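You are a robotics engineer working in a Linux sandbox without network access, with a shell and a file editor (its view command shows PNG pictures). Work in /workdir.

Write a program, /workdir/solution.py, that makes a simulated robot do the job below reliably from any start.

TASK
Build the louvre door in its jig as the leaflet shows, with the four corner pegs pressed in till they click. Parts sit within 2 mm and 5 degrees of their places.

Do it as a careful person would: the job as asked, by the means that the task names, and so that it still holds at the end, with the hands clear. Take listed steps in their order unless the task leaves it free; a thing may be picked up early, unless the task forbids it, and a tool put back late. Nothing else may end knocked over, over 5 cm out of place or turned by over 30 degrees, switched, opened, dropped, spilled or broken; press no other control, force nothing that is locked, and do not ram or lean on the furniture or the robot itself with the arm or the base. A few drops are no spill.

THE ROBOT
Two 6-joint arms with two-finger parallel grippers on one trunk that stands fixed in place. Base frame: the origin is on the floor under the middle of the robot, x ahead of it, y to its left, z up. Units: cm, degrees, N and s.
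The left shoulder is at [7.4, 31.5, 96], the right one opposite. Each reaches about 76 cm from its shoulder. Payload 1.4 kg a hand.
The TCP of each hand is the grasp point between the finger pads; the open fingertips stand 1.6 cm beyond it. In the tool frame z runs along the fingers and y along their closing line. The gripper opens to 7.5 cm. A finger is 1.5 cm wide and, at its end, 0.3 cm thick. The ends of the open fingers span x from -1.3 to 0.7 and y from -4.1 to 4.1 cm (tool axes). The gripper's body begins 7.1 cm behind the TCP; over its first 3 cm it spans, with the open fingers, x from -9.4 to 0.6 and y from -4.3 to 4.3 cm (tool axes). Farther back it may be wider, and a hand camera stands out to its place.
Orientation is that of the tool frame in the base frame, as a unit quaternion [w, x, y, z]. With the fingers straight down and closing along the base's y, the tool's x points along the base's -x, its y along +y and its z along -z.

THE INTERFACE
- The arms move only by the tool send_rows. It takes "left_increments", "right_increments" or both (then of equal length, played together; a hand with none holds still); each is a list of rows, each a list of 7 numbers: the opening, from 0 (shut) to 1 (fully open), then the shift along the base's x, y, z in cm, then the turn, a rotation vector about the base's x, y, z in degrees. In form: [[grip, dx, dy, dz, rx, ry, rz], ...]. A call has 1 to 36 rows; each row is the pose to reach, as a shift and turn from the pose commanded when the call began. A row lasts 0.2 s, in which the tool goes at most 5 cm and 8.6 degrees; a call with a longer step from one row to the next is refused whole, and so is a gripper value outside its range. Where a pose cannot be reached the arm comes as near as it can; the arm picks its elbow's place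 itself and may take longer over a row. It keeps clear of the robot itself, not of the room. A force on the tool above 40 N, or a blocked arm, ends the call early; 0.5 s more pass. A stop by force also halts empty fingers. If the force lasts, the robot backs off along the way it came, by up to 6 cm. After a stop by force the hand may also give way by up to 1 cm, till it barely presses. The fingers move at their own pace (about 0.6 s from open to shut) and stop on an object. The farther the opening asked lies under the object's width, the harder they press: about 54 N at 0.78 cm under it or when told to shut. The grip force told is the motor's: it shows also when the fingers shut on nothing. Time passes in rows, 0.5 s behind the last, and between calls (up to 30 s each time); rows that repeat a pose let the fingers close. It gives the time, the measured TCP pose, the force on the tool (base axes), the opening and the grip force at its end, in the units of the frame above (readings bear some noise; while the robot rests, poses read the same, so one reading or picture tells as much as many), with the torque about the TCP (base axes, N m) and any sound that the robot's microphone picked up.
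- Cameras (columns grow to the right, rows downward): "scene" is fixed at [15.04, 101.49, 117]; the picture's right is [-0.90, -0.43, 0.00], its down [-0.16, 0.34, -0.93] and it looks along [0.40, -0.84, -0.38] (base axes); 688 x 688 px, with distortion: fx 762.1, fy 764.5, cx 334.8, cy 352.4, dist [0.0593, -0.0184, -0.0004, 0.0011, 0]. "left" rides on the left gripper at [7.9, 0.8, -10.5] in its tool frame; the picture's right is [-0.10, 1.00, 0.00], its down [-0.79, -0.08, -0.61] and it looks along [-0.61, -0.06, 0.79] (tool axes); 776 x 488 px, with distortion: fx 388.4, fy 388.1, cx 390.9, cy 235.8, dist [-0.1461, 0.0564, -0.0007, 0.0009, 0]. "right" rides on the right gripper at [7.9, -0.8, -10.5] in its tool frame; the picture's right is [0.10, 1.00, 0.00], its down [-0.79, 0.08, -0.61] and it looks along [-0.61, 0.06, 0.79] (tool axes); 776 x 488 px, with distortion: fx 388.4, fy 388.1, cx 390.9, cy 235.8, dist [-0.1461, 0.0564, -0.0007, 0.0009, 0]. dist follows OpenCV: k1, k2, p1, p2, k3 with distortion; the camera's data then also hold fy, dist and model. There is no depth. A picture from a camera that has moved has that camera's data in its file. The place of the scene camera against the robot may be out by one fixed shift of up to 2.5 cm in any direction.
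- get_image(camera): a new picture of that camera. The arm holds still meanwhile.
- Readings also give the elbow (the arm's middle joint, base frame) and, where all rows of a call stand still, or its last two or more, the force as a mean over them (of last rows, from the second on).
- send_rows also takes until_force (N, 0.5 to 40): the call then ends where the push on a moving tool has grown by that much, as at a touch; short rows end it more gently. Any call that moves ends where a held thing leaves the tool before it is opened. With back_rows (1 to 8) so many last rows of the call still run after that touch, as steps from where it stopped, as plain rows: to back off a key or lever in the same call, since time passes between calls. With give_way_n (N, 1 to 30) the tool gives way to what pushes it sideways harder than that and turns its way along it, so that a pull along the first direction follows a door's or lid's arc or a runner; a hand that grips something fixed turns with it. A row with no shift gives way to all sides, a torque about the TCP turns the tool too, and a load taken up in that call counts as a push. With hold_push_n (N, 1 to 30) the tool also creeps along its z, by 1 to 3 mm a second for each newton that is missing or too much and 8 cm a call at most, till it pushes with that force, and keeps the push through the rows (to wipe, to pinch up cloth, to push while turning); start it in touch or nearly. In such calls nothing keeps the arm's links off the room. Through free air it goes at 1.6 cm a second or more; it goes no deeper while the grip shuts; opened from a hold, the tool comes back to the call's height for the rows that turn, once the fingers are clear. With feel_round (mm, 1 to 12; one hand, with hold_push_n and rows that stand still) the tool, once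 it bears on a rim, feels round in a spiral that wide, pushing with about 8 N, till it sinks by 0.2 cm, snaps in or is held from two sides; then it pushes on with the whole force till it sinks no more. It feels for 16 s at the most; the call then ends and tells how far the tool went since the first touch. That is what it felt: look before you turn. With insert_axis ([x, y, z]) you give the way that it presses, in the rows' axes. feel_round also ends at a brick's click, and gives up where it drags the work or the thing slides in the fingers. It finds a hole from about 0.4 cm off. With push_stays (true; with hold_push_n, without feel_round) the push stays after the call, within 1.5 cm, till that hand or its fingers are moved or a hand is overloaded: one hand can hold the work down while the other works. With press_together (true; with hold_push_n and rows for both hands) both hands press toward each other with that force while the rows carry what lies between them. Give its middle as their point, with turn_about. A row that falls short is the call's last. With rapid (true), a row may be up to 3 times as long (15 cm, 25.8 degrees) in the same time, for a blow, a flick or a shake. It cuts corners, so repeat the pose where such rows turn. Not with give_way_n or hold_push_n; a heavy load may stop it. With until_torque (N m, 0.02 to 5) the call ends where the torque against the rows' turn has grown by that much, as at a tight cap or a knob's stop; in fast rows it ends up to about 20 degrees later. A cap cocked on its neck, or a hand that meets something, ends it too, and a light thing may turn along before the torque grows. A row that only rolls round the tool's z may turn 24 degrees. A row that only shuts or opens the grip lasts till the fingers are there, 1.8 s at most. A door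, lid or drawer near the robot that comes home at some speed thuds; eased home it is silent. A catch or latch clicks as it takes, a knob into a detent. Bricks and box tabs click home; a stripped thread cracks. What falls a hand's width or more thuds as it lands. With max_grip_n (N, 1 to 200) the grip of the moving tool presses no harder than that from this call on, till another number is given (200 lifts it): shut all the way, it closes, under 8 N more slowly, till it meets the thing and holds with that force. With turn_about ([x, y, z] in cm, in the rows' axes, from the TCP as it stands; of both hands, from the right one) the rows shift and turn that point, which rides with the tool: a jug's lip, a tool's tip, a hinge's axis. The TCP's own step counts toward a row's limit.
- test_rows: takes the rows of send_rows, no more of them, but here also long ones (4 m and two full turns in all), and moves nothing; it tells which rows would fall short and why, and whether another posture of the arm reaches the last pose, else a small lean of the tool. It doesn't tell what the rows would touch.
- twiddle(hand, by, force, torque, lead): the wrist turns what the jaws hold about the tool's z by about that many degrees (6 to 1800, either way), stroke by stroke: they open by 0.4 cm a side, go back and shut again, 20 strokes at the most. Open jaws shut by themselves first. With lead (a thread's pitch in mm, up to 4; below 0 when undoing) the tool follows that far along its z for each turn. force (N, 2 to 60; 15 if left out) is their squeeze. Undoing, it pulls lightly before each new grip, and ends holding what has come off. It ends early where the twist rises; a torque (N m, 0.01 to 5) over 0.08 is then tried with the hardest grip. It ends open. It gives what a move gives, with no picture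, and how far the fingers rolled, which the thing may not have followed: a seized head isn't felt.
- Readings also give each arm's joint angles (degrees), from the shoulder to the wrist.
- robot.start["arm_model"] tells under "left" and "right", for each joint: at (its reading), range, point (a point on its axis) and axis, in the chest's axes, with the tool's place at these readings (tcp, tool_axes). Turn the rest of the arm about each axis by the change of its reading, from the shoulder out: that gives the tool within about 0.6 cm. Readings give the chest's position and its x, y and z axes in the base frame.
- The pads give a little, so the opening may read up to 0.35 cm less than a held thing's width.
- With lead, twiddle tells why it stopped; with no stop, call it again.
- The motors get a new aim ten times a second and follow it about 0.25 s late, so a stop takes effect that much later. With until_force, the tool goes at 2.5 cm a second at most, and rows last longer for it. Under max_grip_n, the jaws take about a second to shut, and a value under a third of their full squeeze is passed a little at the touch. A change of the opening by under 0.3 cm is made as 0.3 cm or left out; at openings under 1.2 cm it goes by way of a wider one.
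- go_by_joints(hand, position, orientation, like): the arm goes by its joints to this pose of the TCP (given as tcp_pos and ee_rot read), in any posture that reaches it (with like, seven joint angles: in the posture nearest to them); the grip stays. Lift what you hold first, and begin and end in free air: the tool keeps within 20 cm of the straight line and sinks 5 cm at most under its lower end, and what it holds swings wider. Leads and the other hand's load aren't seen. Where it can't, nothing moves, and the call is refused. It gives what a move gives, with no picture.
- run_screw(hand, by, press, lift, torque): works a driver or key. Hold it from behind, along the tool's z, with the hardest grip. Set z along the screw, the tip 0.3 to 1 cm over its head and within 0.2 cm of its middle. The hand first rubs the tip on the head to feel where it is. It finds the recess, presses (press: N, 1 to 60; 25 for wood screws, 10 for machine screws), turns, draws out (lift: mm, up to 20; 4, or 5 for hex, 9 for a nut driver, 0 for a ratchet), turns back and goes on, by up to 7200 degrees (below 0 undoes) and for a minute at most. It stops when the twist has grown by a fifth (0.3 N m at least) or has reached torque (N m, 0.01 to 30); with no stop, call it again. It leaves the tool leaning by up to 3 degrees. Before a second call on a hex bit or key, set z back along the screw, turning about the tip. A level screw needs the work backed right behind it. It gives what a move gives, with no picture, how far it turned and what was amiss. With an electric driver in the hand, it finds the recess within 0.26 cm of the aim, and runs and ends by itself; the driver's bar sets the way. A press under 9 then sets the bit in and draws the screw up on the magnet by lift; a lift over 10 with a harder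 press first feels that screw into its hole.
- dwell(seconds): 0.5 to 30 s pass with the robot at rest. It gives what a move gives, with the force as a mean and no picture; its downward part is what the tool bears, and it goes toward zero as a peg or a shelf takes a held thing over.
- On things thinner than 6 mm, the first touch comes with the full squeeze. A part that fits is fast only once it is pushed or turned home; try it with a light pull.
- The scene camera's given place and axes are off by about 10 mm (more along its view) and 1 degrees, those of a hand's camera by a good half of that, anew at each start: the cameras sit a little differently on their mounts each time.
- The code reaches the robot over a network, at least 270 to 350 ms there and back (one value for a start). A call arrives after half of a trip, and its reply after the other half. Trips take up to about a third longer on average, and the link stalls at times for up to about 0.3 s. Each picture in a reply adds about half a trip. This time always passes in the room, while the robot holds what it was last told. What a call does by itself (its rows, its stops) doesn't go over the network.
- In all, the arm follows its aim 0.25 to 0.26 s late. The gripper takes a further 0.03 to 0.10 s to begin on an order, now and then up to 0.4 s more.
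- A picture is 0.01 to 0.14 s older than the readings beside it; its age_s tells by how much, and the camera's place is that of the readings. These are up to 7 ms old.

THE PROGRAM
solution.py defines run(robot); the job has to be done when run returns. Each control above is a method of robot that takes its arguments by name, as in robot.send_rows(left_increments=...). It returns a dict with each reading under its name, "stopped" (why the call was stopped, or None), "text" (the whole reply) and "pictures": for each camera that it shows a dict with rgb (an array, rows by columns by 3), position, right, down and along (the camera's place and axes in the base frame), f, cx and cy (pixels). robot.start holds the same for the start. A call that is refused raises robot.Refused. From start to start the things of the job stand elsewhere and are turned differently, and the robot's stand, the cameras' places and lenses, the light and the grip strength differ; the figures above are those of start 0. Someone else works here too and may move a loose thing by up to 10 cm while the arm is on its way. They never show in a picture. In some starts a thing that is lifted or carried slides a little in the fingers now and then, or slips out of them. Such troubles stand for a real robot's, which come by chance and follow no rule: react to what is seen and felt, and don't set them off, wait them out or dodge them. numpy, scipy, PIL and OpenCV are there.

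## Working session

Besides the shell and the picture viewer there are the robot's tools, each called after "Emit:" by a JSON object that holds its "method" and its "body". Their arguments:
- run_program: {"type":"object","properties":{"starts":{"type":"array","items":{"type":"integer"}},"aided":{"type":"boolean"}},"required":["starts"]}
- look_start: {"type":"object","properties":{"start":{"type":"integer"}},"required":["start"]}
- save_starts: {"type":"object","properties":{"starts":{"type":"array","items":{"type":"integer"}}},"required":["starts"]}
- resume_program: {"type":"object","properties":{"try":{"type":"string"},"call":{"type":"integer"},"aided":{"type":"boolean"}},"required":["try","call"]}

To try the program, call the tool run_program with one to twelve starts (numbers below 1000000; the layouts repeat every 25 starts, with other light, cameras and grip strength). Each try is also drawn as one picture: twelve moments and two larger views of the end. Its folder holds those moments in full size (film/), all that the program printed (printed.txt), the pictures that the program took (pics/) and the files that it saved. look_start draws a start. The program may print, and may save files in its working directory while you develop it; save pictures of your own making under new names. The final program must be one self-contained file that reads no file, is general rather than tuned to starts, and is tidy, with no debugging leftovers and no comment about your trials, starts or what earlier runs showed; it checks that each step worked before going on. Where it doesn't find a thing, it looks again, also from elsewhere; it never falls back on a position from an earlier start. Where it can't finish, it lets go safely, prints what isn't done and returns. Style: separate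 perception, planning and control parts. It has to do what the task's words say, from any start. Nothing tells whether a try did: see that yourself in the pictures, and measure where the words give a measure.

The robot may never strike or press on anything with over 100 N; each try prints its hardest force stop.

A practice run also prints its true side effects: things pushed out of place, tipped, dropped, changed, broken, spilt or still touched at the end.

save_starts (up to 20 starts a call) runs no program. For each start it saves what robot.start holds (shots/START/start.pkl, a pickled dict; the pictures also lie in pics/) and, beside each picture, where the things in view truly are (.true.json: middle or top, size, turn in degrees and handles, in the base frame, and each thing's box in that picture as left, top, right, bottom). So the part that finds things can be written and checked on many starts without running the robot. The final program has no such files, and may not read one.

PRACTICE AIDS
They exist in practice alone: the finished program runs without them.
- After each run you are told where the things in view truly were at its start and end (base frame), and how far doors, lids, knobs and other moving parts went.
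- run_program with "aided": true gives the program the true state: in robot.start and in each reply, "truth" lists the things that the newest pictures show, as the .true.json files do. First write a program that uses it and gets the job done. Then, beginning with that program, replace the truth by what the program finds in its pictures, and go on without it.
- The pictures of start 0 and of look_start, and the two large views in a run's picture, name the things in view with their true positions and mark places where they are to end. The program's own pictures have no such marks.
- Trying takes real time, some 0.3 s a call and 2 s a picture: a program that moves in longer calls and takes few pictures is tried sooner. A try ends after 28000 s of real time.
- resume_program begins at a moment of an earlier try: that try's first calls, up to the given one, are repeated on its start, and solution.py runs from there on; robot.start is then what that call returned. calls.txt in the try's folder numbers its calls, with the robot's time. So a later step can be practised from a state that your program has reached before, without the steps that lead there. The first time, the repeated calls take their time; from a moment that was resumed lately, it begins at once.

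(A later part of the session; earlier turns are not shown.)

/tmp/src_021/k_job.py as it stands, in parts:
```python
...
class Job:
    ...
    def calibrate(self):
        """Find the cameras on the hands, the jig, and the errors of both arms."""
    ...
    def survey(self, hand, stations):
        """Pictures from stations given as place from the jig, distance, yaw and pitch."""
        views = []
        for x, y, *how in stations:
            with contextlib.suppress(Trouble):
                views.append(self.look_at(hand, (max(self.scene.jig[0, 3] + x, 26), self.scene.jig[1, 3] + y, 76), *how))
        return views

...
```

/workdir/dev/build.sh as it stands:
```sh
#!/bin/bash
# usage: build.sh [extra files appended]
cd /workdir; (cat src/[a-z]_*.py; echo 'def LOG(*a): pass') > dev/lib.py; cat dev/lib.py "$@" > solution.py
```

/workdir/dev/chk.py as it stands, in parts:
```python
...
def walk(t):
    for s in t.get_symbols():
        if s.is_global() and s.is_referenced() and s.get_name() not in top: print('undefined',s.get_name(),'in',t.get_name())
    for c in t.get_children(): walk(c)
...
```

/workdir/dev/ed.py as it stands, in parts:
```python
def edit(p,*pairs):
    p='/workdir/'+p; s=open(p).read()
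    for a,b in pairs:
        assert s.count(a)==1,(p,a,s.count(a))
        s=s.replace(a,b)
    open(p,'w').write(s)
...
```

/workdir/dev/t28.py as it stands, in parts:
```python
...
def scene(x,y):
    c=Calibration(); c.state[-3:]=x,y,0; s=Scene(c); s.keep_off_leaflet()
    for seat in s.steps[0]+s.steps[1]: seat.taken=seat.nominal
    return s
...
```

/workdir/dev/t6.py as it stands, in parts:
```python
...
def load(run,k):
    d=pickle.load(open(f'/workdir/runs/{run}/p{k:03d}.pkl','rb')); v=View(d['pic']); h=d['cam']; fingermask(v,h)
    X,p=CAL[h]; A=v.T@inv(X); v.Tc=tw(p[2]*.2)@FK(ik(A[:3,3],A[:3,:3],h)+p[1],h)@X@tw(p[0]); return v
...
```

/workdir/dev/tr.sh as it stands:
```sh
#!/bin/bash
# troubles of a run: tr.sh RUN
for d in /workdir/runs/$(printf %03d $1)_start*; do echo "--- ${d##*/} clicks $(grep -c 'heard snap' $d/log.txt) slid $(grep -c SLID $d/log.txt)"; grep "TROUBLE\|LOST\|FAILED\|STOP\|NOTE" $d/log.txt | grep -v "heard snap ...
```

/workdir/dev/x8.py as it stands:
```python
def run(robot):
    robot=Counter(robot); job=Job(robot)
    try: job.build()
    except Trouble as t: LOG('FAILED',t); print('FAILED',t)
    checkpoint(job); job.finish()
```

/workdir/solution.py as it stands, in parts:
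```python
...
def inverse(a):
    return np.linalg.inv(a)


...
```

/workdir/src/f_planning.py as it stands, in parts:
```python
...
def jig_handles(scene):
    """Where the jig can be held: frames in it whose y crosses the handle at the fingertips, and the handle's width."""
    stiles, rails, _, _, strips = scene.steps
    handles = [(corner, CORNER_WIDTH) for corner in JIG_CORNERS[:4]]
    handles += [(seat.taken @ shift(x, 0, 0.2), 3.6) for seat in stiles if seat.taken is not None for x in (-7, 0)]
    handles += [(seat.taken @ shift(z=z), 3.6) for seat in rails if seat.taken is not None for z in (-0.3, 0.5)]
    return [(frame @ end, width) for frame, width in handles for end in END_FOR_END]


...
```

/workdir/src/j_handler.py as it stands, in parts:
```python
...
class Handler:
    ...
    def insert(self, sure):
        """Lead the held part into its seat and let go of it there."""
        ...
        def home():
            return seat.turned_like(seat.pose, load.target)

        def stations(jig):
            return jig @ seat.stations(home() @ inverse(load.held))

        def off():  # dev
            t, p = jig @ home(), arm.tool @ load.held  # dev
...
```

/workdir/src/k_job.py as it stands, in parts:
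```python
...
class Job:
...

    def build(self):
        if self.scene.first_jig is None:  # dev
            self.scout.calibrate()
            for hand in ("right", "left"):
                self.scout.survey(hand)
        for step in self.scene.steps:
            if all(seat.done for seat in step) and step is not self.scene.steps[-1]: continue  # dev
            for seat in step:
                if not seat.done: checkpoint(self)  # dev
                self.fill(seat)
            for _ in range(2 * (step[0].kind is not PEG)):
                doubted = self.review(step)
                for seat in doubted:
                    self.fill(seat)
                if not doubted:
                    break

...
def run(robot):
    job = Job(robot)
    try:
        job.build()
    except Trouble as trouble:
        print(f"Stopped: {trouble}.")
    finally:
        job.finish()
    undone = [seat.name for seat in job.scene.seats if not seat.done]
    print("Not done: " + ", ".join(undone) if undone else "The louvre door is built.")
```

```bash
cd /workdir; python - <<'E'
import sys; sys.path.insert(0,'dev')
from ed import edit
edit('src/k_job.py',("""    def build(self):
        if self.scene.first_jig is None:  # dev
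            self.scout.calibrate()
            for hand in ("right", "left"):
                self.scout.survey(hand)
""","""    def look_round(self):
        self.scout.calibrate()
        for hand in ("right", "left"):
            self.scout.survey(hand)

    def build(self):
        \"\"\"Do the leaflet's steps in their order; each one is looked over before the next begins.\"\"\"
"""),("""    try:
        job.build()
""","""    try:
        job.look_round()
        job.build()
"""))
edit('dev/x8.py',("try: job.build()","try: job.look_round(); job.build()"))
edit('src/j_handler.py',("""            return jig @ seat.stations(home() @ inverse(load.held))

        def off():  # dev""","""            return jig @ seat.stations(home() @ inverse(load.held))
        def off():  # dev"""))
E
cat > dev/final.sh <<'E'
#!/bin/bash
cd /workdir; cat src/[a-z]_*.py | grep -v '  # dev$' > solution.py
python - <<'P'
import ast,re,builtins
s=open('/workdir/solution.py').read(); t=ast.parse(s)
assert 'LOG' not in s and 'checkpoint' not in s and '# dev' not in s
for f in ast.walk(t):
    if isinstance(f,ast.FunctionDef):
        st={n.id for n in ast.walk(f) if isinstance(n,ast.Name) and isinstance(n.ctx,ast.Store)}|{a.arg for a in f.args.args}
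        ld={n.id for n in ast.walk(f) if isinstance(n,ast.Name) and isinstance(n.ctx,ast.Load)}
        if st-ld-{'_','self'}: print('unused in',f.name,st-ld-{'_','self'})
names=[f.name for f in ast.walk(t) if isinstance(f,(ast.FunctionDef,ast.ClassDef))]+[n.id for a in t.body if isinstance(a,ast.Assign) for x in a.targets for n in ast.walk(x) if isinstance(n,ast.Name)]+[n.attr for n in ast.walk(t) if isinstance(n,ast.Attribute) and isinstance(n.ctx,ast.Store)]
for n in set(names):
    if len(re.findall(r'\b'+n+r'\b',s))<2 and n not in('run',) and not n.startswith('__'): print('unused',n)
L=[len(l) for l in s.split('\n')]; print(len(L),'lines; >120:',sum(l>120 for l in L),'>130:',sum(l>130 for l in L),'max',max(L))
P
python dev/chk.py
E
chmod +x dev/final.sh; dev/final.sh; cat dev/chk.py; awk 'length>128{print FILENAME": "FNR": "length}' solution.py | wc -l
```

```text
unused in jig_handles {'strips'}
unused in edges {'eye'}
2567 lines; >120: 72 >130: 14 max 156
import ast,builtins,sys,symtable,re
src=open('/workdir/solution.py').read(); t=symtable.symtable(src,'s','exec')
top={s.get_name() for s in t.get_symbols() if s.is_assigned() or s.is_imported() or s.is_namespace()}|set(dir(builtins))
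def walk(t):
    for s in t.get_symbols():
        if s.is_global() and s.is_referenced() and s.get_name() not in top: print('undefined',s.get_name(),'in',t.get_name())
    for c in t.get_children(): walk(c)
walk(t)
tree=ast.parse(src); defs={n.name for n in ast.walk(tree) if isinstance(n,(ast.FunctionDef,ast.ClassDef))}
if len(sys.argv)>1:
    for d in sorted(defs|{n for n in top if n.isupper()}):
        if len(re.findall(r'\b'+d+r'\b',src))==1 and not d.startswith('__'): print('unused',d)
22
```

```bash
cd /workdir; sed -i 's/    stiles, rails, _, _, strips = scene.steps/    stiles, rails, *_ = scene.steps/' src/f_planning.py; grep -v '  # dev$' src/*.py -n | awk -F: '{l=$0; sub(/^[^:]*:[^:]*:/,"",l); if (length(l)>126) print $0}'; dev/build.sh dev/hooks.py dev/x8.py; python dev/chk.py
```

```text
src/b_shapes.py:133:    """Seen edge-on, a slat's ends are told from what lies behind by where its long edges stop: they are sampled closely there."""
src/c_arm.py:56:    tips = np.array([apply(forward(hand, joints + step), (0, 0, FINGER_TIP)) for step in np.vstack([np.zeros(6), np.eye(6) * 0.01])])
src/d_perception.py:70:        view.slope_x, view.slope_y = np.where(weaker, other.slope_x, self.slope_x), np.where(weaker, other.slope_y, self.slope_y)
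src/e_parts.py:131:        return np.mean(np.min([body.distance(self.spine + lift) for lift in lifts], 0) < (1.2 if self.kind is SLAT else 0.3)) > 0.3
src/e_parts.py:216:    pegs = [Seat(f"{end} {side} peg", PEG, shift(12.7 * ends[end], 9.7 * sides[side], 3.6) @ turn(y=90), LEAD_IN["peg"], [rail])
src/e_scene.py:41:        """The work is laid out round the jig; the leaflet leans back on a stand behind it, and a wall may be at the bench's end."""
src/e_scene.py:215:            starts += [part.pose @ shift(x) for x in (2, -2, 4, -4) if kind in (LEFT_STILE, RIGHT_STILE)]  # the slots look alike
src/e_scene.py:218:            tries.append(search_pose(views, kind.shape, search_pose(views, kind.shape, start, wide, others), wide / 6, others))
src/e_scene.py:267:        fit, slid = locate_either(view, kind.shape, view.tool @ held, steady, loose, handicap={SLAT: 25, PEG: 5, STRIP: 4}.get(kind, 1))
src/e_scene.py:272:            fit, slid = max((fit for fit in fits if fit.share > 0.55 and fit.count > 12), key=lambda fit: fit.merit, default=fit), True
src/f_planning.py:174:            yield inverse(square) @ part.pose, 2 * width, cost + np.abs(slants) @ (1 / 4, 1 / 6), tools, np.array(slants)[:, 0]
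src/f_planning.py:180:    Twisted by more than its play, it would take the rack along: it is levered out about its other end, which holds the rack down.
src/f_planning.py:186:    return np.array([corner @ shift(z=-sink) @ turn(y=end * angle) for angle, sink in ((5, 0.2), (14, 0.25))]) @ inverse(corner)
src/f_planning.py:279:            options.append((Plan(total.min(), taker, Part(kind, places[total.argmin()], None), hold, width, width + 1.8, 0), hold))
src/f_planning.py:341:            plans += [plan for part in parts if targets and (plan := best_plan(scene, part, targets, onward, None, pushed_aside))]
src/f_planning.py:388:    flanks, outline = (apply(frame, [(x, side * width, height - 0.3) for x in np.linspace(-length, length, 9) for side in BOTH])
src/f_planning.py:422:    """The stroke that brings the jig nearest to the goal: hand, tool pose in the jig's frame, opening, last tool pose; or None."""
src/f_planning.py:451:        if costs[k] < np.inf and all(working_gap(scene, hand, tool, CORNER_WIDTH + 1.2, obstacles) > 0.3 for tool in paths[k]):
src/f_planning.py:474:                costs, paths = zip(*(carrying_grip(scene, hand, half @ corner, way) for hand, half in zip(HANDS, END_FOR_END)))
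src/h_control.py:13:    """One call for one arm or for both in step, each with its poses as read; gives the number of rows, or 0 if any fell short."""
src/h_control.py:139:            if not moved or force > 42 or self.force[2] > 32 or np.linalg.norm((self.tool - tool)[:2] @ FINGERTIPS[:, 3]) > 1.6:
src/h_control.py:152:        """Go by the shortest free way to a pose (a little lower, if need be), carrying these points or else with this opening."""
src/h_control.py:154:            return min(clearance(self.calibration.truly(self.hand, reading), width, obstacles, load), clearance(reading, width, CHEST))
src/h_control.py:157:        end = next((end for end in ends if joint_room(backward(self.hand, end)) > 0.5 and (end is ends[0] or gap(end) > 0.3)), ends[0])
src/i_scout.py:89:            for x, y, distance, yaw, pitch, roll in ((-4, 0, 30, -25, 10, 0), (-5, 4, 27, -90, 10, -20), (4, 4, 25, -85, 20, 30),
src/i_scout.py:105:        for by, x, y in places + [("right", 44, 2), ("left", 40, 10), ("right", 32, -10), ("left", 52, 20), ("right", 52, -15)]:
src/i_scout.py:148:            near = any(guess.overlaps(part) or np.linalg.norm((guess.pose - part.pose)[:2, 3]) < 1.5 * (kind is PEG) for part in checked)
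src/j_handler.py:142:        part = Part(kind, place, carry_spread(spread(0.4, 0.8, 0.04, 0.5, 0.5, 1 + 10 / kind.size[0]), pose(matrix=place[:3, :3].T @ level(place)[:3, :3])))
src/j_handler.py:178:        for _ in range({SLAT: 1, PEG: 3, STRIP: 3}.get(kind, 2)):  # a slat that hangs up swivels in the fingers, and has to be taken anew
src/j_handler.py:231:        """From above it, see where the jig is and grip it with this pose of the tool in its frame; gives the jig's pose or None."""
src/k_job.py:41:            yield self.rig.look_at(hand, (self.scene.jig @ seat.pose)[:3, 3], 20 if seat.kind is PEG else 26, yaw * SIDE[hand], pitch)
src/k_job.py:110:        """Look over the parts of a step once more; gives those that this picture does not bear out, which count as not done."""
```

Emit:
{"method": "run_program", "body": {"starts": [279,280,281,284,289,287]}}

```text
start 279: the program ran to its end; ended at 1138 s after 602 calls; force stops 0; side effects: none; picture: runs/060_start279/film.png
truly, at the start (base frame, cm): louvre jig middle [47.5, 4.0, 75.8], turned -90.0 degrees; left slotted stile middle [47.5, -15.5, 76.3], turned -90.0 degrees; lapped rail middle [49.6, -27.3, 76.3], turned -180.0 degrees; cover strip middle [46.8, 50.6, 76.0], turned -93.0 degrees; right slotted stile middle [47.5, -21.9, 76.3], turned -90.0 degrees; lapped rail middle [47.5, -34.9, 76.3], turned 0.0 degrees; cover strip middle [46.5, 44.8, 76.0], turned -93.0 degrees; louvre slat middle [31.9, 33.6, 76.4], turned -93.0 degrees; louvre slat middle [35.0, 33.4, 76.4], turned -93.0 degrees; louvre slat middle [38.1, 33.3, 76.4], turned -93.0 degrees; louvre slat middle [41.2, 33.1, 76.4], turned -93.0 degrees; louvre slat middle [44.3, 33.0, 76.4], turned -93.0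 degrees; louvre slat middle [47.4, 32.8, 76.4], turned -93.0 degrees; louvre slat middle [50.5, 32.6, 76.4], turned -93.0 degrees; louvre slat middle [53.6, 32.5, 76.4], turned -93.0 degrees; louvre slat middle [56.7, 32.3, 76.4], turned -93.0 degrees
truly, at the end (base frame, cm): louvre jig middle [39.4, 5.3, 75.8], turned -91.0 degrees; left slotted stile middle [39.6, 15.0, 78.0], turned -91.0 degrees; lapped rail middle [26.7, 5.5, 78.0], turned -91.0 degrees; cover strip middle [46.8, 50.6, 76.0], turned -93.0 degrees; right slotted stile middle [39.3, -4.5, 78.0], turned -91.0 degrees; lapped rail middle [52.1, 5.1, 78.0], turned -91.0 degrees; cover strip middle [46.5, 44.8, 76.0], turned -93.0 degrees; louvre slat middle [31.9, 33.6, 76.4], turned -93.0 degrees; louvre slat middle [35.0, 33.4, 76.4], turned -93.0 degrees; louvre slat middle [38.1, 33.3, 76.4], turned -93.0 degrees; louvre slat middle [41.2, 33.1, 76.4], turned -93.0 degrees; louvre slat middle [44.3, 33.0, 76.4], turned -93.0 degrees; louvre slat middle [47.4, 32.8, 76.4], turned -93.0 degrees; louvre slat middle [50.5, 32.6, 76.4], turned -93.0 degrees; louvre slat middle [53.6, 32.5, 76.4], turned -93.0 degrees; louvre slat middle [56.7, 32.3, 76.4], turned -93.0 degrees
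FAILED there is no peg that can be taken

start 280: the program ran to its end; ended at 1540 s after 838 calls; force stops 0; side effects: none; picture: runs/060_start280/film.png
truly, at the start (base frame, cm): louvre jig middle [47.5, -1.0, 75.8], turned -90.0 degrees; left slotted stile middle [47.5, -20.5, 76.3], turned -90.0 degrees; lapped rail middle [47.5, -33.5, 76.3], turned 0.0 degrees; cover strip middle [45.1, 41.4, 76.0], turned -89.0 degrees; right slotted stile middle [47.5, -26.9, 76.3], turned -90.0 degrees; lapped rail middle [47.5, -39.9, 76.3], turned 0.0 degrees; cover strip middle [45.2, 35.6, 76.0], turned -89.0 degrees; louvre slat middle [31.4, 23.6, 76.4], turned -89.0 degrees; louvre slat middle [34.5, 23.6, 76.4], turned -89.0 degrees; louvre slat middle [37.6, 23.6, 76.4], turned -89.0 degrees; louvre slat middle [40.7, 23.7, 76.4], turned -89.0 degrees; louvre slat middle [43.8, 23.7, 76.4], turned -89.0 degrees; louvre slat middle [46.9, 23.7, 76.4], turned -89.0 degrees; louvre slat middle [50.0, 23.8, 76.4], turned -89.0 degrees; louvre slat middle [53.1, 23.8, 76.4], turned -89.0 degrees; louvre slat middle [56.2, 23.8, 76.4], turned -89.0 degrees
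truly, at the end (base frame, cm): louvre jig middle [40.8, 0.1, 75.8], turned -87.0 degrees; left slotted stile middle [40.3, 9.8, 78.0], turned -87.0 degrees; lapped rail middle [53.5, 0.8, 78.0], turned -87.0 degrees; cover strip middle [41.4, -9.6, 79.4], turned -87.0 degrees; right slotted stile middle [41.4, -9.6, 78.0], turned -87.0 degrees; lapped rail middle [28.1, -0.6, 78.0], turned 93.0 degrees; cover strip middle [40.3, 9.8, 79.4], turned -87.0 degrees; louvre slat middle [31.8, -0.4, 78.2], turned -87.0 degrees; louvre slat middle [49.8, 0.6, 78.2], turned -87.0 degrees; louvre slat middle [47.8, 0.5, 78.2], turned -87.0 degrees; louvre slat middle [45.8, 0.4, 78.2], turned -87.0 degrees; louvre slat middle [43.8, 0.3, 78.2], turned -87.0 degrees; louvre slat middle [41.8, 0.2, 78.2], turned -87.0 degrees; louvre slat middle [39.8, 0.1, 78.2], turned -87.0 degrees; louvre slat middle [37.8, 0.0, 78.2], turned -87.0 degrees; louvre slat middle [35.8, -0.2, 78.2], turned 93.0 degrees

start 281: the program ran to its end; ended at 1728 s after 886 calls; force stops 0; side effects: lv slat6 is still touched; picture: runs/060_start281/film.png
truly, at the start (base frame, cm): louvre jig middle [37.5, 4.0, 75.8], turned -90.0 degrees; left slotted stile middle [37.5, -15.5, 76.3], turned -90.0 degrees; lapped rail middle [37.5, -28.5, 76.3], turned 0.0 degrees; cover strip middle [35.7, 47.9, 76.0], turned -84.0 degrees; right slotted stile middle [37.5, -21.9, 76.3], turned -90.0 degrees; lapped rail middle [37.5, -34.9, 76.3], turned 0.0 degrees; cover strip middle [36.4, 42.1, 76.0], turned -84.0 degrees; louvre slat middle [23.9, 28.8, 76.4], turned -84.0 degrees; louvre slat middle [26.9, 29.1, 76.4], turned -84.0 degrees; louvre slat middle [30.0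, 29.4, 76.4], turned -84.0 degrees; louvre slat middle [33.1, 29.8, 76.4], turned -84.0 degrees; louvre slat middle [36.2, 30.1, 76.4], turned -84.0 degrees; louvre slat middle [39.3, 30.5, 76.4], turned -84.0 degrees; louvre slat middle [42.3, 30.8, 76.4], turned -84.0 degrees; louvre slat middle [45.4, 31.2, 76.4], turned -84.0 degrees; louvre slat middle [48.5, 31.5, 76.4], turned -84.0 degrees
truly, at the end (base frame, cm): louvre jig middle [40.6, 4.0, 75.8], turned -90.0 degrees; left slotted stile middle [40.6, 13.7, 78.0], turned -90.0 degrees; lapped rail middle [53.3, 4.0, 78.0], turned 90.0 degrees; cover strip middle [35.9, 47.9, 76.0], turned -83.0 degrees; right slotted stile middle [40.6, -5.8, 78.0], turned -90.0 degrees; lapped rail middle [27.9, 3.9, 78.0], turned 90.0 degrees; cover strip middle [36.5, 42.2, 76.0], turned -83.0 degrees; louvre slat middle [31.6, 3.9, 78.2], turned -90.0 degrees; louvre slat middle [49.6, 4.0, 78.2], turned -90.0 degrees; louvre slat middle [47.6, 4.0, 78.2], turned -90.0 degrees; louvre slat middle [33.2, 29.8, 76.4], turned -83.0 degrees; louvre slat middle [45.6, 3.9, 78.2], turned -90.0 degrees; louvre slat middle [43.6, 3.9, 78.2], turned -90.0 degrees; louvre slat middle [31.1, -49.8, 93.2], turned 161.0 degrees; louvre slat middle [37.6, 4.0, 78.2], turned 90.0 degrees; louvre slat middle [41.6, 3.9, 78.2], turned -90.0 degrees
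FAILED the arm was stopped on its way

start 284: the program ran to its end; ended at 1630 s after 823 calls; force stops 0; side effects: none; picture: runs/060_start284/film.png
truly, at the start (base frame, cm): louvre jig middle [42.5, 4.0, 75.8], turned -90.0 degrees; left slotted stile middle [42.5, -15.5, 76.3], turned -90.0 degrees; lapped rail middle [42.5, -28.5, 76.3], turned 0.0 degrees; cover strip middle [34.8, 53.9, 75.0], turned -88.0 degrees; right slotted stile middle [42.5, -21.9, 76.3], turned -90.0 degrees; lapped rail middle [47.7, -35.7, 76.3], turned -179.0 degrees; cover strip middle [40.3, 41.7, 76.0], turned -90.0 degrees; louvre slat middle [26.3, 29.9, 76.4], turned -90.0 degrees; louvre slat middle [29.4, 29.9, 76.4], turned -90.0 degrees; louvre slat middle [32.5, 29.9, 76.4], turned -90.0 degrees; louvre slat middle [35.6, 29.8, 76.4], turned -90.0 degrees; louvre slat middle [38.7, 29.8, 76.4], turned -90.0 degrees; louvre slat middle [41.8, 29.8, 76.4], turned -90.0 degrees; louvre slat middle [44.9, 29.8, 76.4], turned -90.0 degrees; louvre slat middle [48.0, 29.8, 76.4], turned -90.0 degrees; louvre slat middle [51.1, 29.7, 76.4], turned -90.0 degrees
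truly, at the end (base frame, cm): louvre jig middle [40.3, 3.8, 75.8], turned -92.0 degrees; left slotted stile middle [40.7, 13.5, 78.0], turned -92.0 degrees; lapped rail middle [53.0, 3.2, 78.0], turned 88.0 degrees; cover strip middle [40.0, -5.9, 79.4], turned -92.0 degrees; right slotted stile middle [40.0, -5.9, 78.0], turned -92.0 degrees; lapped rail middle [27.6, 4.3, 78.0], turned -92.0 degrees; cover strip middle [40.7, 13.5, 79.4], turned -92.0 degrees; louvre slat middle [31.3, 4.2, 78.2], turned 88.0 degrees; louvre slat middle [49.3, 3.4, 78.2], turned 88.0 degrees; louvre slat middle [47.3, 3.5, 78.2], turned 88.0 degrees; louvre slat middle [45.3, 3.6, 78.2], turned 88.0 degrees; louvre slat middle [43.3, 3.6, 78.2], turned 88.0 degrees; louvre slat middle [41.3, 3.7, 78.2], turned 88.0 degrees; louvre slat middle [39.3, 3.8, 78.2], turned 88.0 degrees; louvre slat middle [37.3, 3.9, 78.2], turned 88.0 degrees; louvre slat middle [35.3, 4.0, 78.2], turned 88.0 degrees

start 289: the program ran to its end; ended at 1797 s after 865 calls; force stops 0; side effects: none; picture: runs/060_start289/film.png
truly, at the start (base frame, cm): louvre jig middle [42.5, -1.0, 75.8], turned -90.0 degrees; left slotted stile middle [43.4, -21.2, 76.3], turned -95.0 degrees; lapped rail middle [39.5, -35.2, 76.3], turned -6.0 degrees; cover strip middle [40.7, 45.2, 76.0], turned -92.0 degrees; right slotted stile middle [42.9, -27.6, 76.3], turned -95.0 degrees; lapped rail middle [41.8, -40.6, 76.3], turned -5.0 degrees; cover strip middle [40.6, 39.4, 76.0], turned -92.0 degrees; louvre slat middle [26.3, 27.9, 76.4], turned -92.0 degrees; louvre slat middle [29.4, 27.8, 76.4], turned -92.0 degrees; louvre slat middle [32.5, 27.7, 76.4], turned -92.0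 degrees; louvre slat middle [35.6, 27.6, 76.4], turned -92.0 degrees; louvre slat middle [38.7, 27.5, 76.4], turned -92.0 degrees; louvre slat middle [41.8, 27.4, 76.4], turned -92.0 degrees; louvre slat middle [44.9, 27.3, 76.4], turned -92.0 degrees; louvre slat middle [48.0, 27.3, 76.4], turned -92.0 degrees; louvre slat middle [51.1, 27.2, 76.4], turned -92.0 degrees
truly, at the end (base frame, cm): louvre jig middle [41.5, -0.8, 75.8], turned -89.0 degrees; left slotted stile middle [41.3, 8.9, 78.0], turned -89.0 degrees; lapped rail middle [54.2, -0.6, 78.0], turned 91.0 degrees; cover strip middle [41.7, -10.5, 79.4], turned -89.0 degrees; right slotted stile middle [41.7, -10.5, 78.0], turned -89.0 degrees; lapped rail middle [28.8, -1.1, 78.0], turned 91.0 degrees; cover strip middle [41.3, 8.9, 79.4], turned -89.0 degrees; louvre slat middle [32.5, -1.0, 78.2], turned -89.0 degrees; louvre slat middle [50.5, -0.7, 78.2], turned -89.0 degrees; louvre slat middle [48.5, -0.7, 78.2], turned -89.0 degrees; louvre slat middle [46.5, -0.8, 78.2], turned -89.0 degrees; louvre slat middle [34.5, -1.0, 78.2], turned -89.0 degrees; louvre slat middle [44.5, -0.8, 78.2], turned -89.0 degrees; louvre slat middle [42.5, -0.8, 78.2], turned -89.0 degrees; louvre slat middle [40.5, -0.8, 78.2], turned -89.0 degrees; louvre slat middle [38.5, -0.9, 78.2], turned -89.0 degrees

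start 287: the program ran to its end; ended at 1544 s after 803 calls; force stops 0; side effects: none; picture: runs/060_start287/film.png
truly, at the start (base frame, cm): louvre jig middle [37.5, 14.0, 75.8], turned -90.0 degrees; left slotted stile middle [37.5, -5.4, 76.3], turned -93.0 degrees; lapped rail middle [44.0, -17.9, 76.3], turned 176.0 degrees; cover strip middle [35.1, 60.1, 76.0], turned -85.0 degrees; right slotted stile middle [37.1, -11.8, 76.3], turned -93.0 degrees; lapped rail middle [36.5, -24.8, 76.3], turned -3.0 degrees; cover strip middle [27.6, 54.4, 76.0], turned 96.0 degrees; louvre slat middle [22.7, 41.3, 76.4], turned -85.0 degrees; louvre slat middle [25.8, 41.6, 76.4], turned -85.0 degrees; louvre slat middle [28.9, 41.8, 76.4], turned -85.0 degrees; louvre slat middle [32.0, 42.1, 76.4], turned -85.0 degrees; louvre slat middle [35.1, 42.3, 76.4], turned -85.0 degrees; louvre slat middle [38.2, 42.6, 76.4], turned -85.0 degrees; louvre slat middle [41.3, 42.9, 76.4], turned -85.0 degrees; louvre slat middle [44.4, 43.1, 76.4], turned -85.0 degrees; louvre slat middle [47.5, 43.4, 76.4], turned -85.0 degrees
truly, at the end (base frame, cm): louvre jig middle [40.6, 14.1, 75.8], turned -90.0 degrees; left slotted stile middle [40.6, 23.9, 78.0], turned -90.0 degrees; lapped rail middle [27.9, 14.1, 78.0], turned -90.0 degrees; cover strip middle [40.7, 4.4, 79.4], turned -90.0 degrees; right slotted stile middle [40.6, 4.4, 78.0], turned -90.0 degrees; lapped rail middle [53.3, 14.2, 78.0], turned -90.0 degrees; cover strip middle [40.6, 23.9, 79.4], turned 90.0 degrees; louvre slat middle [31.6, 14.1, 78.2], turned 90.0 degrees; louvre slat middle [49.6, 14.1, 78.2], turned 90.0 degrees; louvre slat middle [47.6, 14.1, 78.2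], turned 90.0 degrees; louvre slat middle [45.6, 14.1, 78.2], turned 90.0 degrees; louvre slat middle [43.6, 14.1, 78.2], turned 90.0 degrees; louvre slat middle [41.6, 14.1, 78.2], turned 90.0 degrees; louvre slat middle [39.6, 14.1, 78.2], turned 90.0 degrees; louvre slat middle [37.6, 14.1, 78.2], turned 90.0 degrees; louvre slat middle [35.6, 14.1, 78.2], turned 90.0 degrees
```

```bash
cd /workdir; dev/tr.sh 60 | cut -c1-220; cat dev/lg.sh
```

```text
--- 060_start279 clicks 3 slid 1
[372] TROUBLE the jig had to be found anew
[489] TROUBLE there is no peg that can be taken
[509] TROUBLE there is no peg that can be taken
[529] TROUBLE there is no peg that can be taken
[553] TROUBLE there is no peg that can be taken
[577] TROUBLE there is no peg that can be taken
[601] TROUBLE there is no peg that can be taken
[601] FAILED there is no peg that can be taken
--- 060_start280 clicks 4 slid 0
--- 060_start281 clicks 4 slid 2
[231] STOP 231 stopped in row 5 (right hand): the held thing left the tool; the commanded pose is now the meas
[231] LOST a peg was lost [ 44.21 -46.03 79.5 ]
[649] STOP 649 stopped in row 4 (left hand): the held thing left the tool; the commanded pose is now the measu
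[650] LOST a slat was lost [40.95 24.15 86.14]
[794] NOTE 794 right hand out of reach, approached as far as the arm can row 13 (row 13: the arm can't take th
[795] TROUBLE the arm was stopped on its way
[811] NOTE 811 right hand out of reach, approached as far as the arm can row 13 (row 13: the arm can't take th
[812] TROUBLE the arm was stopped on its way
[828] NOTE 828 right hand out of reach, approached as far as the arm can row 13 (row 13: the arm can't take th
[829] TROUBLE the arm was stopped on its way
[845] NOTE 845 right hand out of reach, approached as far as the arm can row 13 (row 13: the arm can't take th
[846] TROUBLE the arm was stopped on its way
[862] NOTE 862 right hand out of reach, approached as far as the arm can row 13 (row 13: the arm can't take th
[863] TROUBLE the arm was stopped on its way
--- 060_start284 clicks 4 slid 0
[333] TROUBLE the jig had to be found anew
--- 060_start287 clicks 4 slid 0
--- 060_start289 clicks 4 slid 2
[67] TROUBLE the jig had to be found anew
[115] STOP 115 stopped in row 4 (right hand): the held thing left the tool; the commanded pose is now the meas
[116] LOST a right stile was lost [ 39.05 -17.13 84.31]
[397] LOST a peg was lost [ 36.2 -48.36 75.47]
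#!/bin/bash
# brief log: lg.sh RUN START [from call] [to call] [extra pattern to hide]
awk -v a=${3:-0} -v b=${4:-99999} '{n=substr($1,2)+0; if(n>=a&&n<=b) print}' /workdir/runs/$(printf %03d $1)_start$2/log.txt | grep -v "${5:-station\|above\|at grip\|door v\|CHECK\|held v\|found slat\|found cover\|found rail\|stile \[}" | sed 's/np.float64//g; s/array//g; s/  */ /g' | cut -c1-170
```

```bash
cd /workdir; dev/lg.sh 60 279 170 610 "station\|above\|at grip\|door v\|CHECK\|held v\|press\|haul\|either\|strained\|in seat" | cut -c1-190
```

```text
[175] laid v47 (82, 1.0, ([ 0.28, 0.07, 0.07, -0.04, -0.04, 0.29]))
[175] found rail [37.81 0.93 78.27] yaw 178 tilt 0 share 0.99
[175] == far rail left cost 1.6 to seat [37.81 0.93 78.27] roll 0 held [-4.38 0. 2.62] [ 0.97 -0. -0.26]
[178] part v48 82 1.0 [-0.15 0.05 0.1 -0.02 0.28 -0.11]
[201] DEPTH far rail 0.02 0.05
[205] RESULT far rail v52 (79, 0.99, ([-0.06, -0. , -0.05, -0.08, 0.13, -0.06]), (-0.03))
[205] == near rail right cost 0.3 to seat [ 49.15 -28.56 76.26] roll 0 held [-4.46 -0. 0.97] [-1. -0. -0.09]
[208] part v53 82 1.0 [ 0.12 0.06 0.09 0.02 0.11 -0.22]
[229] DEPTH near rail -0.0 -0.08
[233] RESULT near rail v57 (78, 0.95, ([-0.04, 0.02, 0.02, -0.12, 0.15, 0.04]), (0.05))
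[235] review far rail v58 (58, 0.92, (0.06))
[235] review near rail v58 (50, 0.88, (0.04))
[259] close peg [ 53.76 -46.6 74.78] 0.75 102 -> [ 53.7 -46.56 75.14] [-0.26 0.97 -0. ] 0.67 32 [69, 70]
[263] close peg [ 35.71 -40.73 75.36] 0.75 79 -> [ 35.72 -40.66 75.51] [-0.83 0.55 -0.05] 0.78 46 [71, 72]
[267] close peg [ 35.52 -46.93 74.76] 0.59 25 -> [ 35.5 -47.06 74.79] [-0.8 0.6 0.03] 0.69 34 [73, 74]
[271] close peg [ 62. -43.44 74.61] 0.45 1 -> [ 63.06 -43.88 75.24] [ 0.7 -0.12 -0.7 ] 0.13 -55 [75, 76]
[271] found peg [ 35.72 -40.66 75.51] yaw 147 tilt 3 share 0.78
[271] found peg [ 35.5 -47.06 74.79] yaw 143 tilt 2 share 0.69
[271] found peg [ 53.7 -46.56 75.14] yaw 105 tilt 0 share 0.67
[271] == far left peg right cost 9.2 to rest [ 53.7 -46.56 75.14] roll 0 held [-0.06 0. 1.25] [ 0.98 -0. -0.17]
[273] part v77 30 0.57 [ 0.08 -0.35 0.07 -0.07 0.07 -0.03]
[293] laid v80 (48, 0.91, ([-0.19, 0.31, 0.17, 0. , 0.28, 0.23]))
[293] found peg [33.73 0.81 77.35] yaw 148 tilt 0 share 0.86
[293] == far left peg left cost 3.7 to seat [33.73 0.81 77.35] roll 0 held [-0.34 0. 1.9 ] [ 0.71 -0. -0.71]
[296] part v81 50 0.83 [-0. 0.08 0.17 0.06 0.24 0.02]
[316] DEPTH far left peg -0.14 -0.14
[320] RESULT far left peg v85 (20, 0.65, ([ 0.41, -0.05, -0. , 0.09, -0.06, 0.05]), (-0.33))
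[334] NOTE 334 heard snap
[337] RESULT far left peg v87 (25, 0.71, ([ 1.51, -0.07, -0.04, 0.09, -0.39, 0.09]), (-0.28))
[337] == far right peg right cost 9.8 to rest [ 35.5 -47.06 74.79] roll 0 held [ 0.03 -0. 1.23] [ 1. -0. 0.09]
[340] part v88 25 0.62 [ 0.04 -0.13 -0.01 -0.06 0.85 -0.49]
[359] laid v91 (39, 1.0, ([-0.44, 0.26, 0.16, -0. , 0.13, -0.8 ]))
[359] found peg [34.04 1.32 77.37] yaw -123 tilt 0 share 0.93
[359] == far right peg right cost 3.7 to seat [34.04 1.32 77.37] roll 0 held [-0.34 0. 1.89] [ 0.71 -0. -0.71]
[361] part v92 37 0.84 [ 0.08 -0.01 0. -0. 0.22 0.26]
[372] find jig [(420, 0.83, [39.5, 4.7]), (182, 0.32, [38.0, 31.2]), (79, 0.23, [46.6, -20.2]), (418, 0.83, [39.5, 4.7])]
[372] TROUBLE the jig had to be found anew
[385] DEPTH far right peg -0.09 -0.29
[389] RESULT far right peg v99 (24, 0.77, ([ 0.56, -0. , -0.01, 0.1 , 0.23, -0.31]), (-0.31))
[403] NOTE 403 heard snap
[406] RESULT far right peg v101 (26, 0.74, ([ 1.68, -0.03, -0.02, 0.1 , -0.08, -0.25]), (-0.34))
[406] == near left peg right cost 11.2 to rest [ 35.72 -40.66 75.51] roll 0 held [-0.07 0. 1.33] [ 0.97 -0. -0.26]
[408] part v102 37 0.67 [0.12 0.08 0.09 0.05 0.02 0.1 ]
[427] laid v105 (50, 0.91, ([-0.1 , 0.18, 0.14, -0. , 0.33, -0.38]))
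[427] found peg [33.64 0.99 77.38] yaw 147 tilt 0 share 0.88
[427] == near left peg left cost 3.3 to seat [33.64 0.99 77.38] roll 0 held [-0.34 0. 1.9 ] [ 0.71 -0. -0.71]
[430] part v106 53 0.88 [ 0.08 -0. 0.09 0.03 0.24 -0.05]
[446] DEPTH near left peg -0.25 -0.25
[450] RESULT near left peg v110 (19, 0.61, ([-0.2 , -0.04, -0.06, -0.05, -0.43, -0.04]), (0.2))
[465] NOTE 465 heard snap
[468] RESULT near left peg v112 (24, 0.69, ([ 1.67, -0. , -0.06, -0.05, -0.5 , -0.58]), (-0.27))
[489] TROUBLE there is no peg that can be taken
[509] TROUBLE there is no peg that can be taken
[529] TROUBLE there is no peg that can be taken
[553] close peg [ 61.95 -43.46 74.53] 0.44 -1 -> [ 61.9 -43.59 75.77] [ 0.47 -0.52 -0.71] 0.14 -56 [153, 154]
[553] TROUBLE there is no peg that can be taken
[577] close peg [ 61.97 -43.49 74.52] 0.41 -5 -> [ 62.86 -43.85 75.18] [ 0.61 -0.18 -0.77] 0.16 -46 [165, 166]
[577] TROUBLE there is no peg that can be taken
[601] close peg [ 62.11 -43.63 74.5 ] 0.4 -7 -> [ 62.72 -43.7 74.98] [ 0.2 -0.87 -0.45] 0.15 -46 [177, 178]
[601] TROUBLE there is no peg that can be taken
[601] FAILED there is no peg that can be taken
```

```bash
cd /workdir; dev/lg.sh 60 281 640 900 "station\|above\|at grip\|door v\|held v\|press\|haul\|either\|strained\|in seat\|NOTE" | cut -c1-190; grep NOTE runs/060_start281/log.txt | cut -c1-600 | head -3;  grep NOTE runs/060_start281/log.txt | cut -c1-600 | tail -3
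```

```text
[642] RESULT slat 4 v163 (54, 0.93, ([-0.01, 0.01, -0.01, 0.03, 0.03, -0.1 ]), (-0.01))
[642] CHECKPOINT
[642] == slat 5 left cost 0.3 to seat [42.14 31.07 76.56] roll 0 held [-3. 0. 1.5] [ 1. -0. 0.09]
[644] part v164 109 0.8 [ 0.2 -0.19 0.19 0.02 -0.35 0.42]
[649] STOP 649 stopped in row 4 (left hand): the held thing left the tool; the commanded pose is now the measured one
[650] LOST a slat was lost [40.95 24.15 86.14]
[660] close slat [43.52 30.96 76.27] 0.76 194 -> [43.45 31.08 76.44] [-0.11 0.99 0.02] 0.68 137 [168, 169]
[664] close slat [57.66 2.51 74.86] 0.96 46 -> [58.6 2.56 74.61] [-0.02 1. -0.02] -0.04 -9 [170, 171]
[668] close slat [34.9 22.7 75.16] 0.49 25 -> [34.93 22.68 75.19] [ 0.99 0.1 -0.01] 0.47 17 [172, 173]
[672] close slat [34.46 17.15 79.43] 0.47 18 -> [34.68 17.32 79.14] [-1. -0.01 -0.09] 0.14 -92 [174, 175]
[672] found slat [43.45 31.08 76.44] yaw 96 tilt 87 share 0.68
[672] == slat 5 left cost 0.4 to seat [48.3 31.8 76.55] roll 0 held [-3. 0. 1.5] [ 1. -0. 0.09]
[674] part v176 97 0.73 [ 0.23 -0.18 0.16 0.1 -0.75 0.79]
[690] DEPTH slat 5 0.03 0.15
[696] RESULT slat 5 v181 (51, 0.86, ([-0. , 0.01, -0.01, -0.03, 0.01, -0.06]), (-0.01))
[696] CHECKPOINT
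[696] == slat 6 left cost 0.4 to seat [51.44 32.13 76.52] roll 0 held [-3. -0. 1.5] [ 1. -0. 0.09]
[698] part v182 102 0.67 [ 0.07 -0.08 0.11 -0.34 -0.85 0.91]
[714] DEPTH slat 6 -0.02 0.04
[720] RESULT slat 6 v187 (65, 0.78, ([ 0. , -0.34, 0.21, -10.04, 0.04, -0.17]), (0.29))
[722] RESULT slat 6 v188 (58, 0.74, ([ 0. , -0.03, -0.01, -0.4 , -0.18, 0.01]), (0.02))
[722] CHECKPOINT
[722] == slat 7 left cost 5.5 to seat [45.19 31.47 76.57] roll 10 held [-3. -0.12 1.49] [-1. -0. -0.09]
[725] part v189 106 0.73 [ 0.05 -0.21 -0.03 0.83 -1. 0.68]
[729] light width 0.59 [-0.1 -0.05 -0.04 0.08 -0.46 0.15]
[745] DEPTH slat 7 -0.07 0.01
[751] RESULT slat 7 v194 (49, 0.88, ([ 0. , 0. , -0.01, -0.11, 0.01, -0.05]), (-0.0))
[751] CHECKPOINT
[751] == slat 8 left cost 7.1 to hand [43.45 31.08 76.44] roll 0 held [-2.98 -0. 1.18] [ 1. -0. 0.09]
[753] part v195 114 0.81 [ 0.12 0.06 0.12 -0.25 0.73 0.01]
[762] == hand over 4.1 [35.77 -0.04 95.83] [ 0.53 -0.7 -0.49] [ 0.05 0.57 -0.82] held [-3.84 0. 3.32] [-0.94 0. 0.34]
[769] part v198 76 0.59 [-0.89 0.72 0.15 1.25 5.65 0.78]
[771] part v199 83 0.58 [ 0.49 0. -0.02 1.57 0.02 -0.44]
[792] DEPTH slat 8 0.91 1.05
[795] TROUBLE the arm was stopped on its way
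[809] DEPTH slat 8 0.75 0.86
[812] TROUBLE the arm was stopped on its way
[826] DEPTH slat 8 0.7 0.82
[829] TROUBLE the arm was stopped on its way
[843] DEPTH slat 8 0.95 1.04
[846] TROUBLE the arm was stopped on its way
[860] DEPTH slat 8 0.75 0.89
[863] TROUBLE the arm was stopped on its way
[878] DEPTH slat 8 0.79 0.92
[881] TROUBLE the arm was stopped on its way
[881] FAILED the arm was stopped on its way
[881] CHECKPOINT
[310]    NOTE 310 heard snap
[370]    NOTE 370 heard snap
[410]    NOTE 410 heard snap
[880]    NOTE 880 right hand out of reach, approached as far as the arm can row 13 (row 13: the arm can't take that pose from this posture; short by 2.3 cm and 0.0 degrees) [22.52, 24.32, 84.45] [-0.14, 0.726, -0.661, -0.129] [72.8, 71.5, 0.0, 23.0, 64.5, 83.5, -21.4]
[882]    NOTE 882 right hand out of reach, approached as far as the arm can row 3 (row 3: the arm can't take that pose from this posture; short by 2.4 cm and 0.0 degrees) [22.56, 24.48, 85.39] [-0.144, 0.727, -0.658, -0.133] [72.7, 72.7, 0.0, 18.6, 67.1, 83.3, -21.6]
[884]    NOTE 884 right hand out of reach, approached as far as the arm can row 4 (row 4: the arm can't take that pose from this posture; short by 0.8 cm and 0.0 degrees) [23.55, 24.82, 81.53] [-0.142, 0.726, -0.66, -0.132] [71.9, 75.2, 0.0, 22.3, 61.2, 83.0, -22.2]
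```

```bash
cd /workdir; cat dev/t46.py; cat dev/t34.py | head -40; ls runs/060_start279/ | grep -v "^v" | tr '\n' ' '; ls runs/060_start279/film
```

```text
from t34 import *
# run:start:view:x:y:z  -> picture with the expected place marked
ims=[]
for a in sys.argv[1:]:
    r,s,k,*p=a.split(':'); v=load_view((int(r),int(s)),int(k)); i=v.rgb.copy(); cv2.putText(i,':'.join((r,s,k)),(5,480),0,.7,(255,0,255),2)
    if p: cv2.circle(i,tuple(v.pixels(np.array(p,float)).round().astype(int)),3,(0,255,255),-1)
    ims.append(i[:, 90:690])
save('/tmp/a.png',ims,3)
from tools import *
import lib
exec(open('/workdir/dev/hooks.py').read().split("VIEWS=[0]")[0],lib.__dict__)
src=open('/workdir/dev/hooks.py').read(); exec('KINDS='+src.split('KINDS=')[1],lib.__dict__)
class R: pass
def job_of(run,s,ck=None):
    d=f'/workdir/runs/{run:03d}_start{s}'
    if ck is None: ck=max(int(p.split('ck')[-1][:-4]) for p in glob.glob(d+'/ck*.pkl'))
    return lib.restore(R(),f'{d}/ck{ck}.pkl')
def show(p): return p and f"{p.hand} {p.cost:.1f} {not p.seat and p.target[:2,3]} roll {p.roll} {p.held[:3,3]} {p.held[:3,0]}"
if __name__=='__main__':
  for s in (45,46,38):
    j=job_of(22,s); sc=j.scene
    for seat in sc.seats[:4]:
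        if seat.taken is not None: seat.note(seat.taken)
    print(s,'jig',sc.jig[:3,3],heading(sc.jig))
    for seat in sc.steps[2]: seat.taken=None
    for p in sc.known(PEG):
        print('  peg',p.pose[:3,3],p.pose[:3,0],round(p.share,2))
        for seat in sc.steps[2]:
            print('     ',seat.name,show(plan_to_seat(sc,p,seat)),'|',show(plan_to_rest(sc,p,seat)))
calls.txt ck124.pkl ck155.pkl ck205.pkl ck235.pkl ck337.pkl ck406.pkl ck468.pkl ck53.pkl ck601.pkl film film.png log.txt pics printed.txt solution.py 00_0s.png
01_34s.png
02_81s.png
03_128s.png
04_183s.png
05_276s.png
06_342s.png
07_477s.png
08_613s.png
09_769s.png
10_1065s.png
11_1138s.png
```

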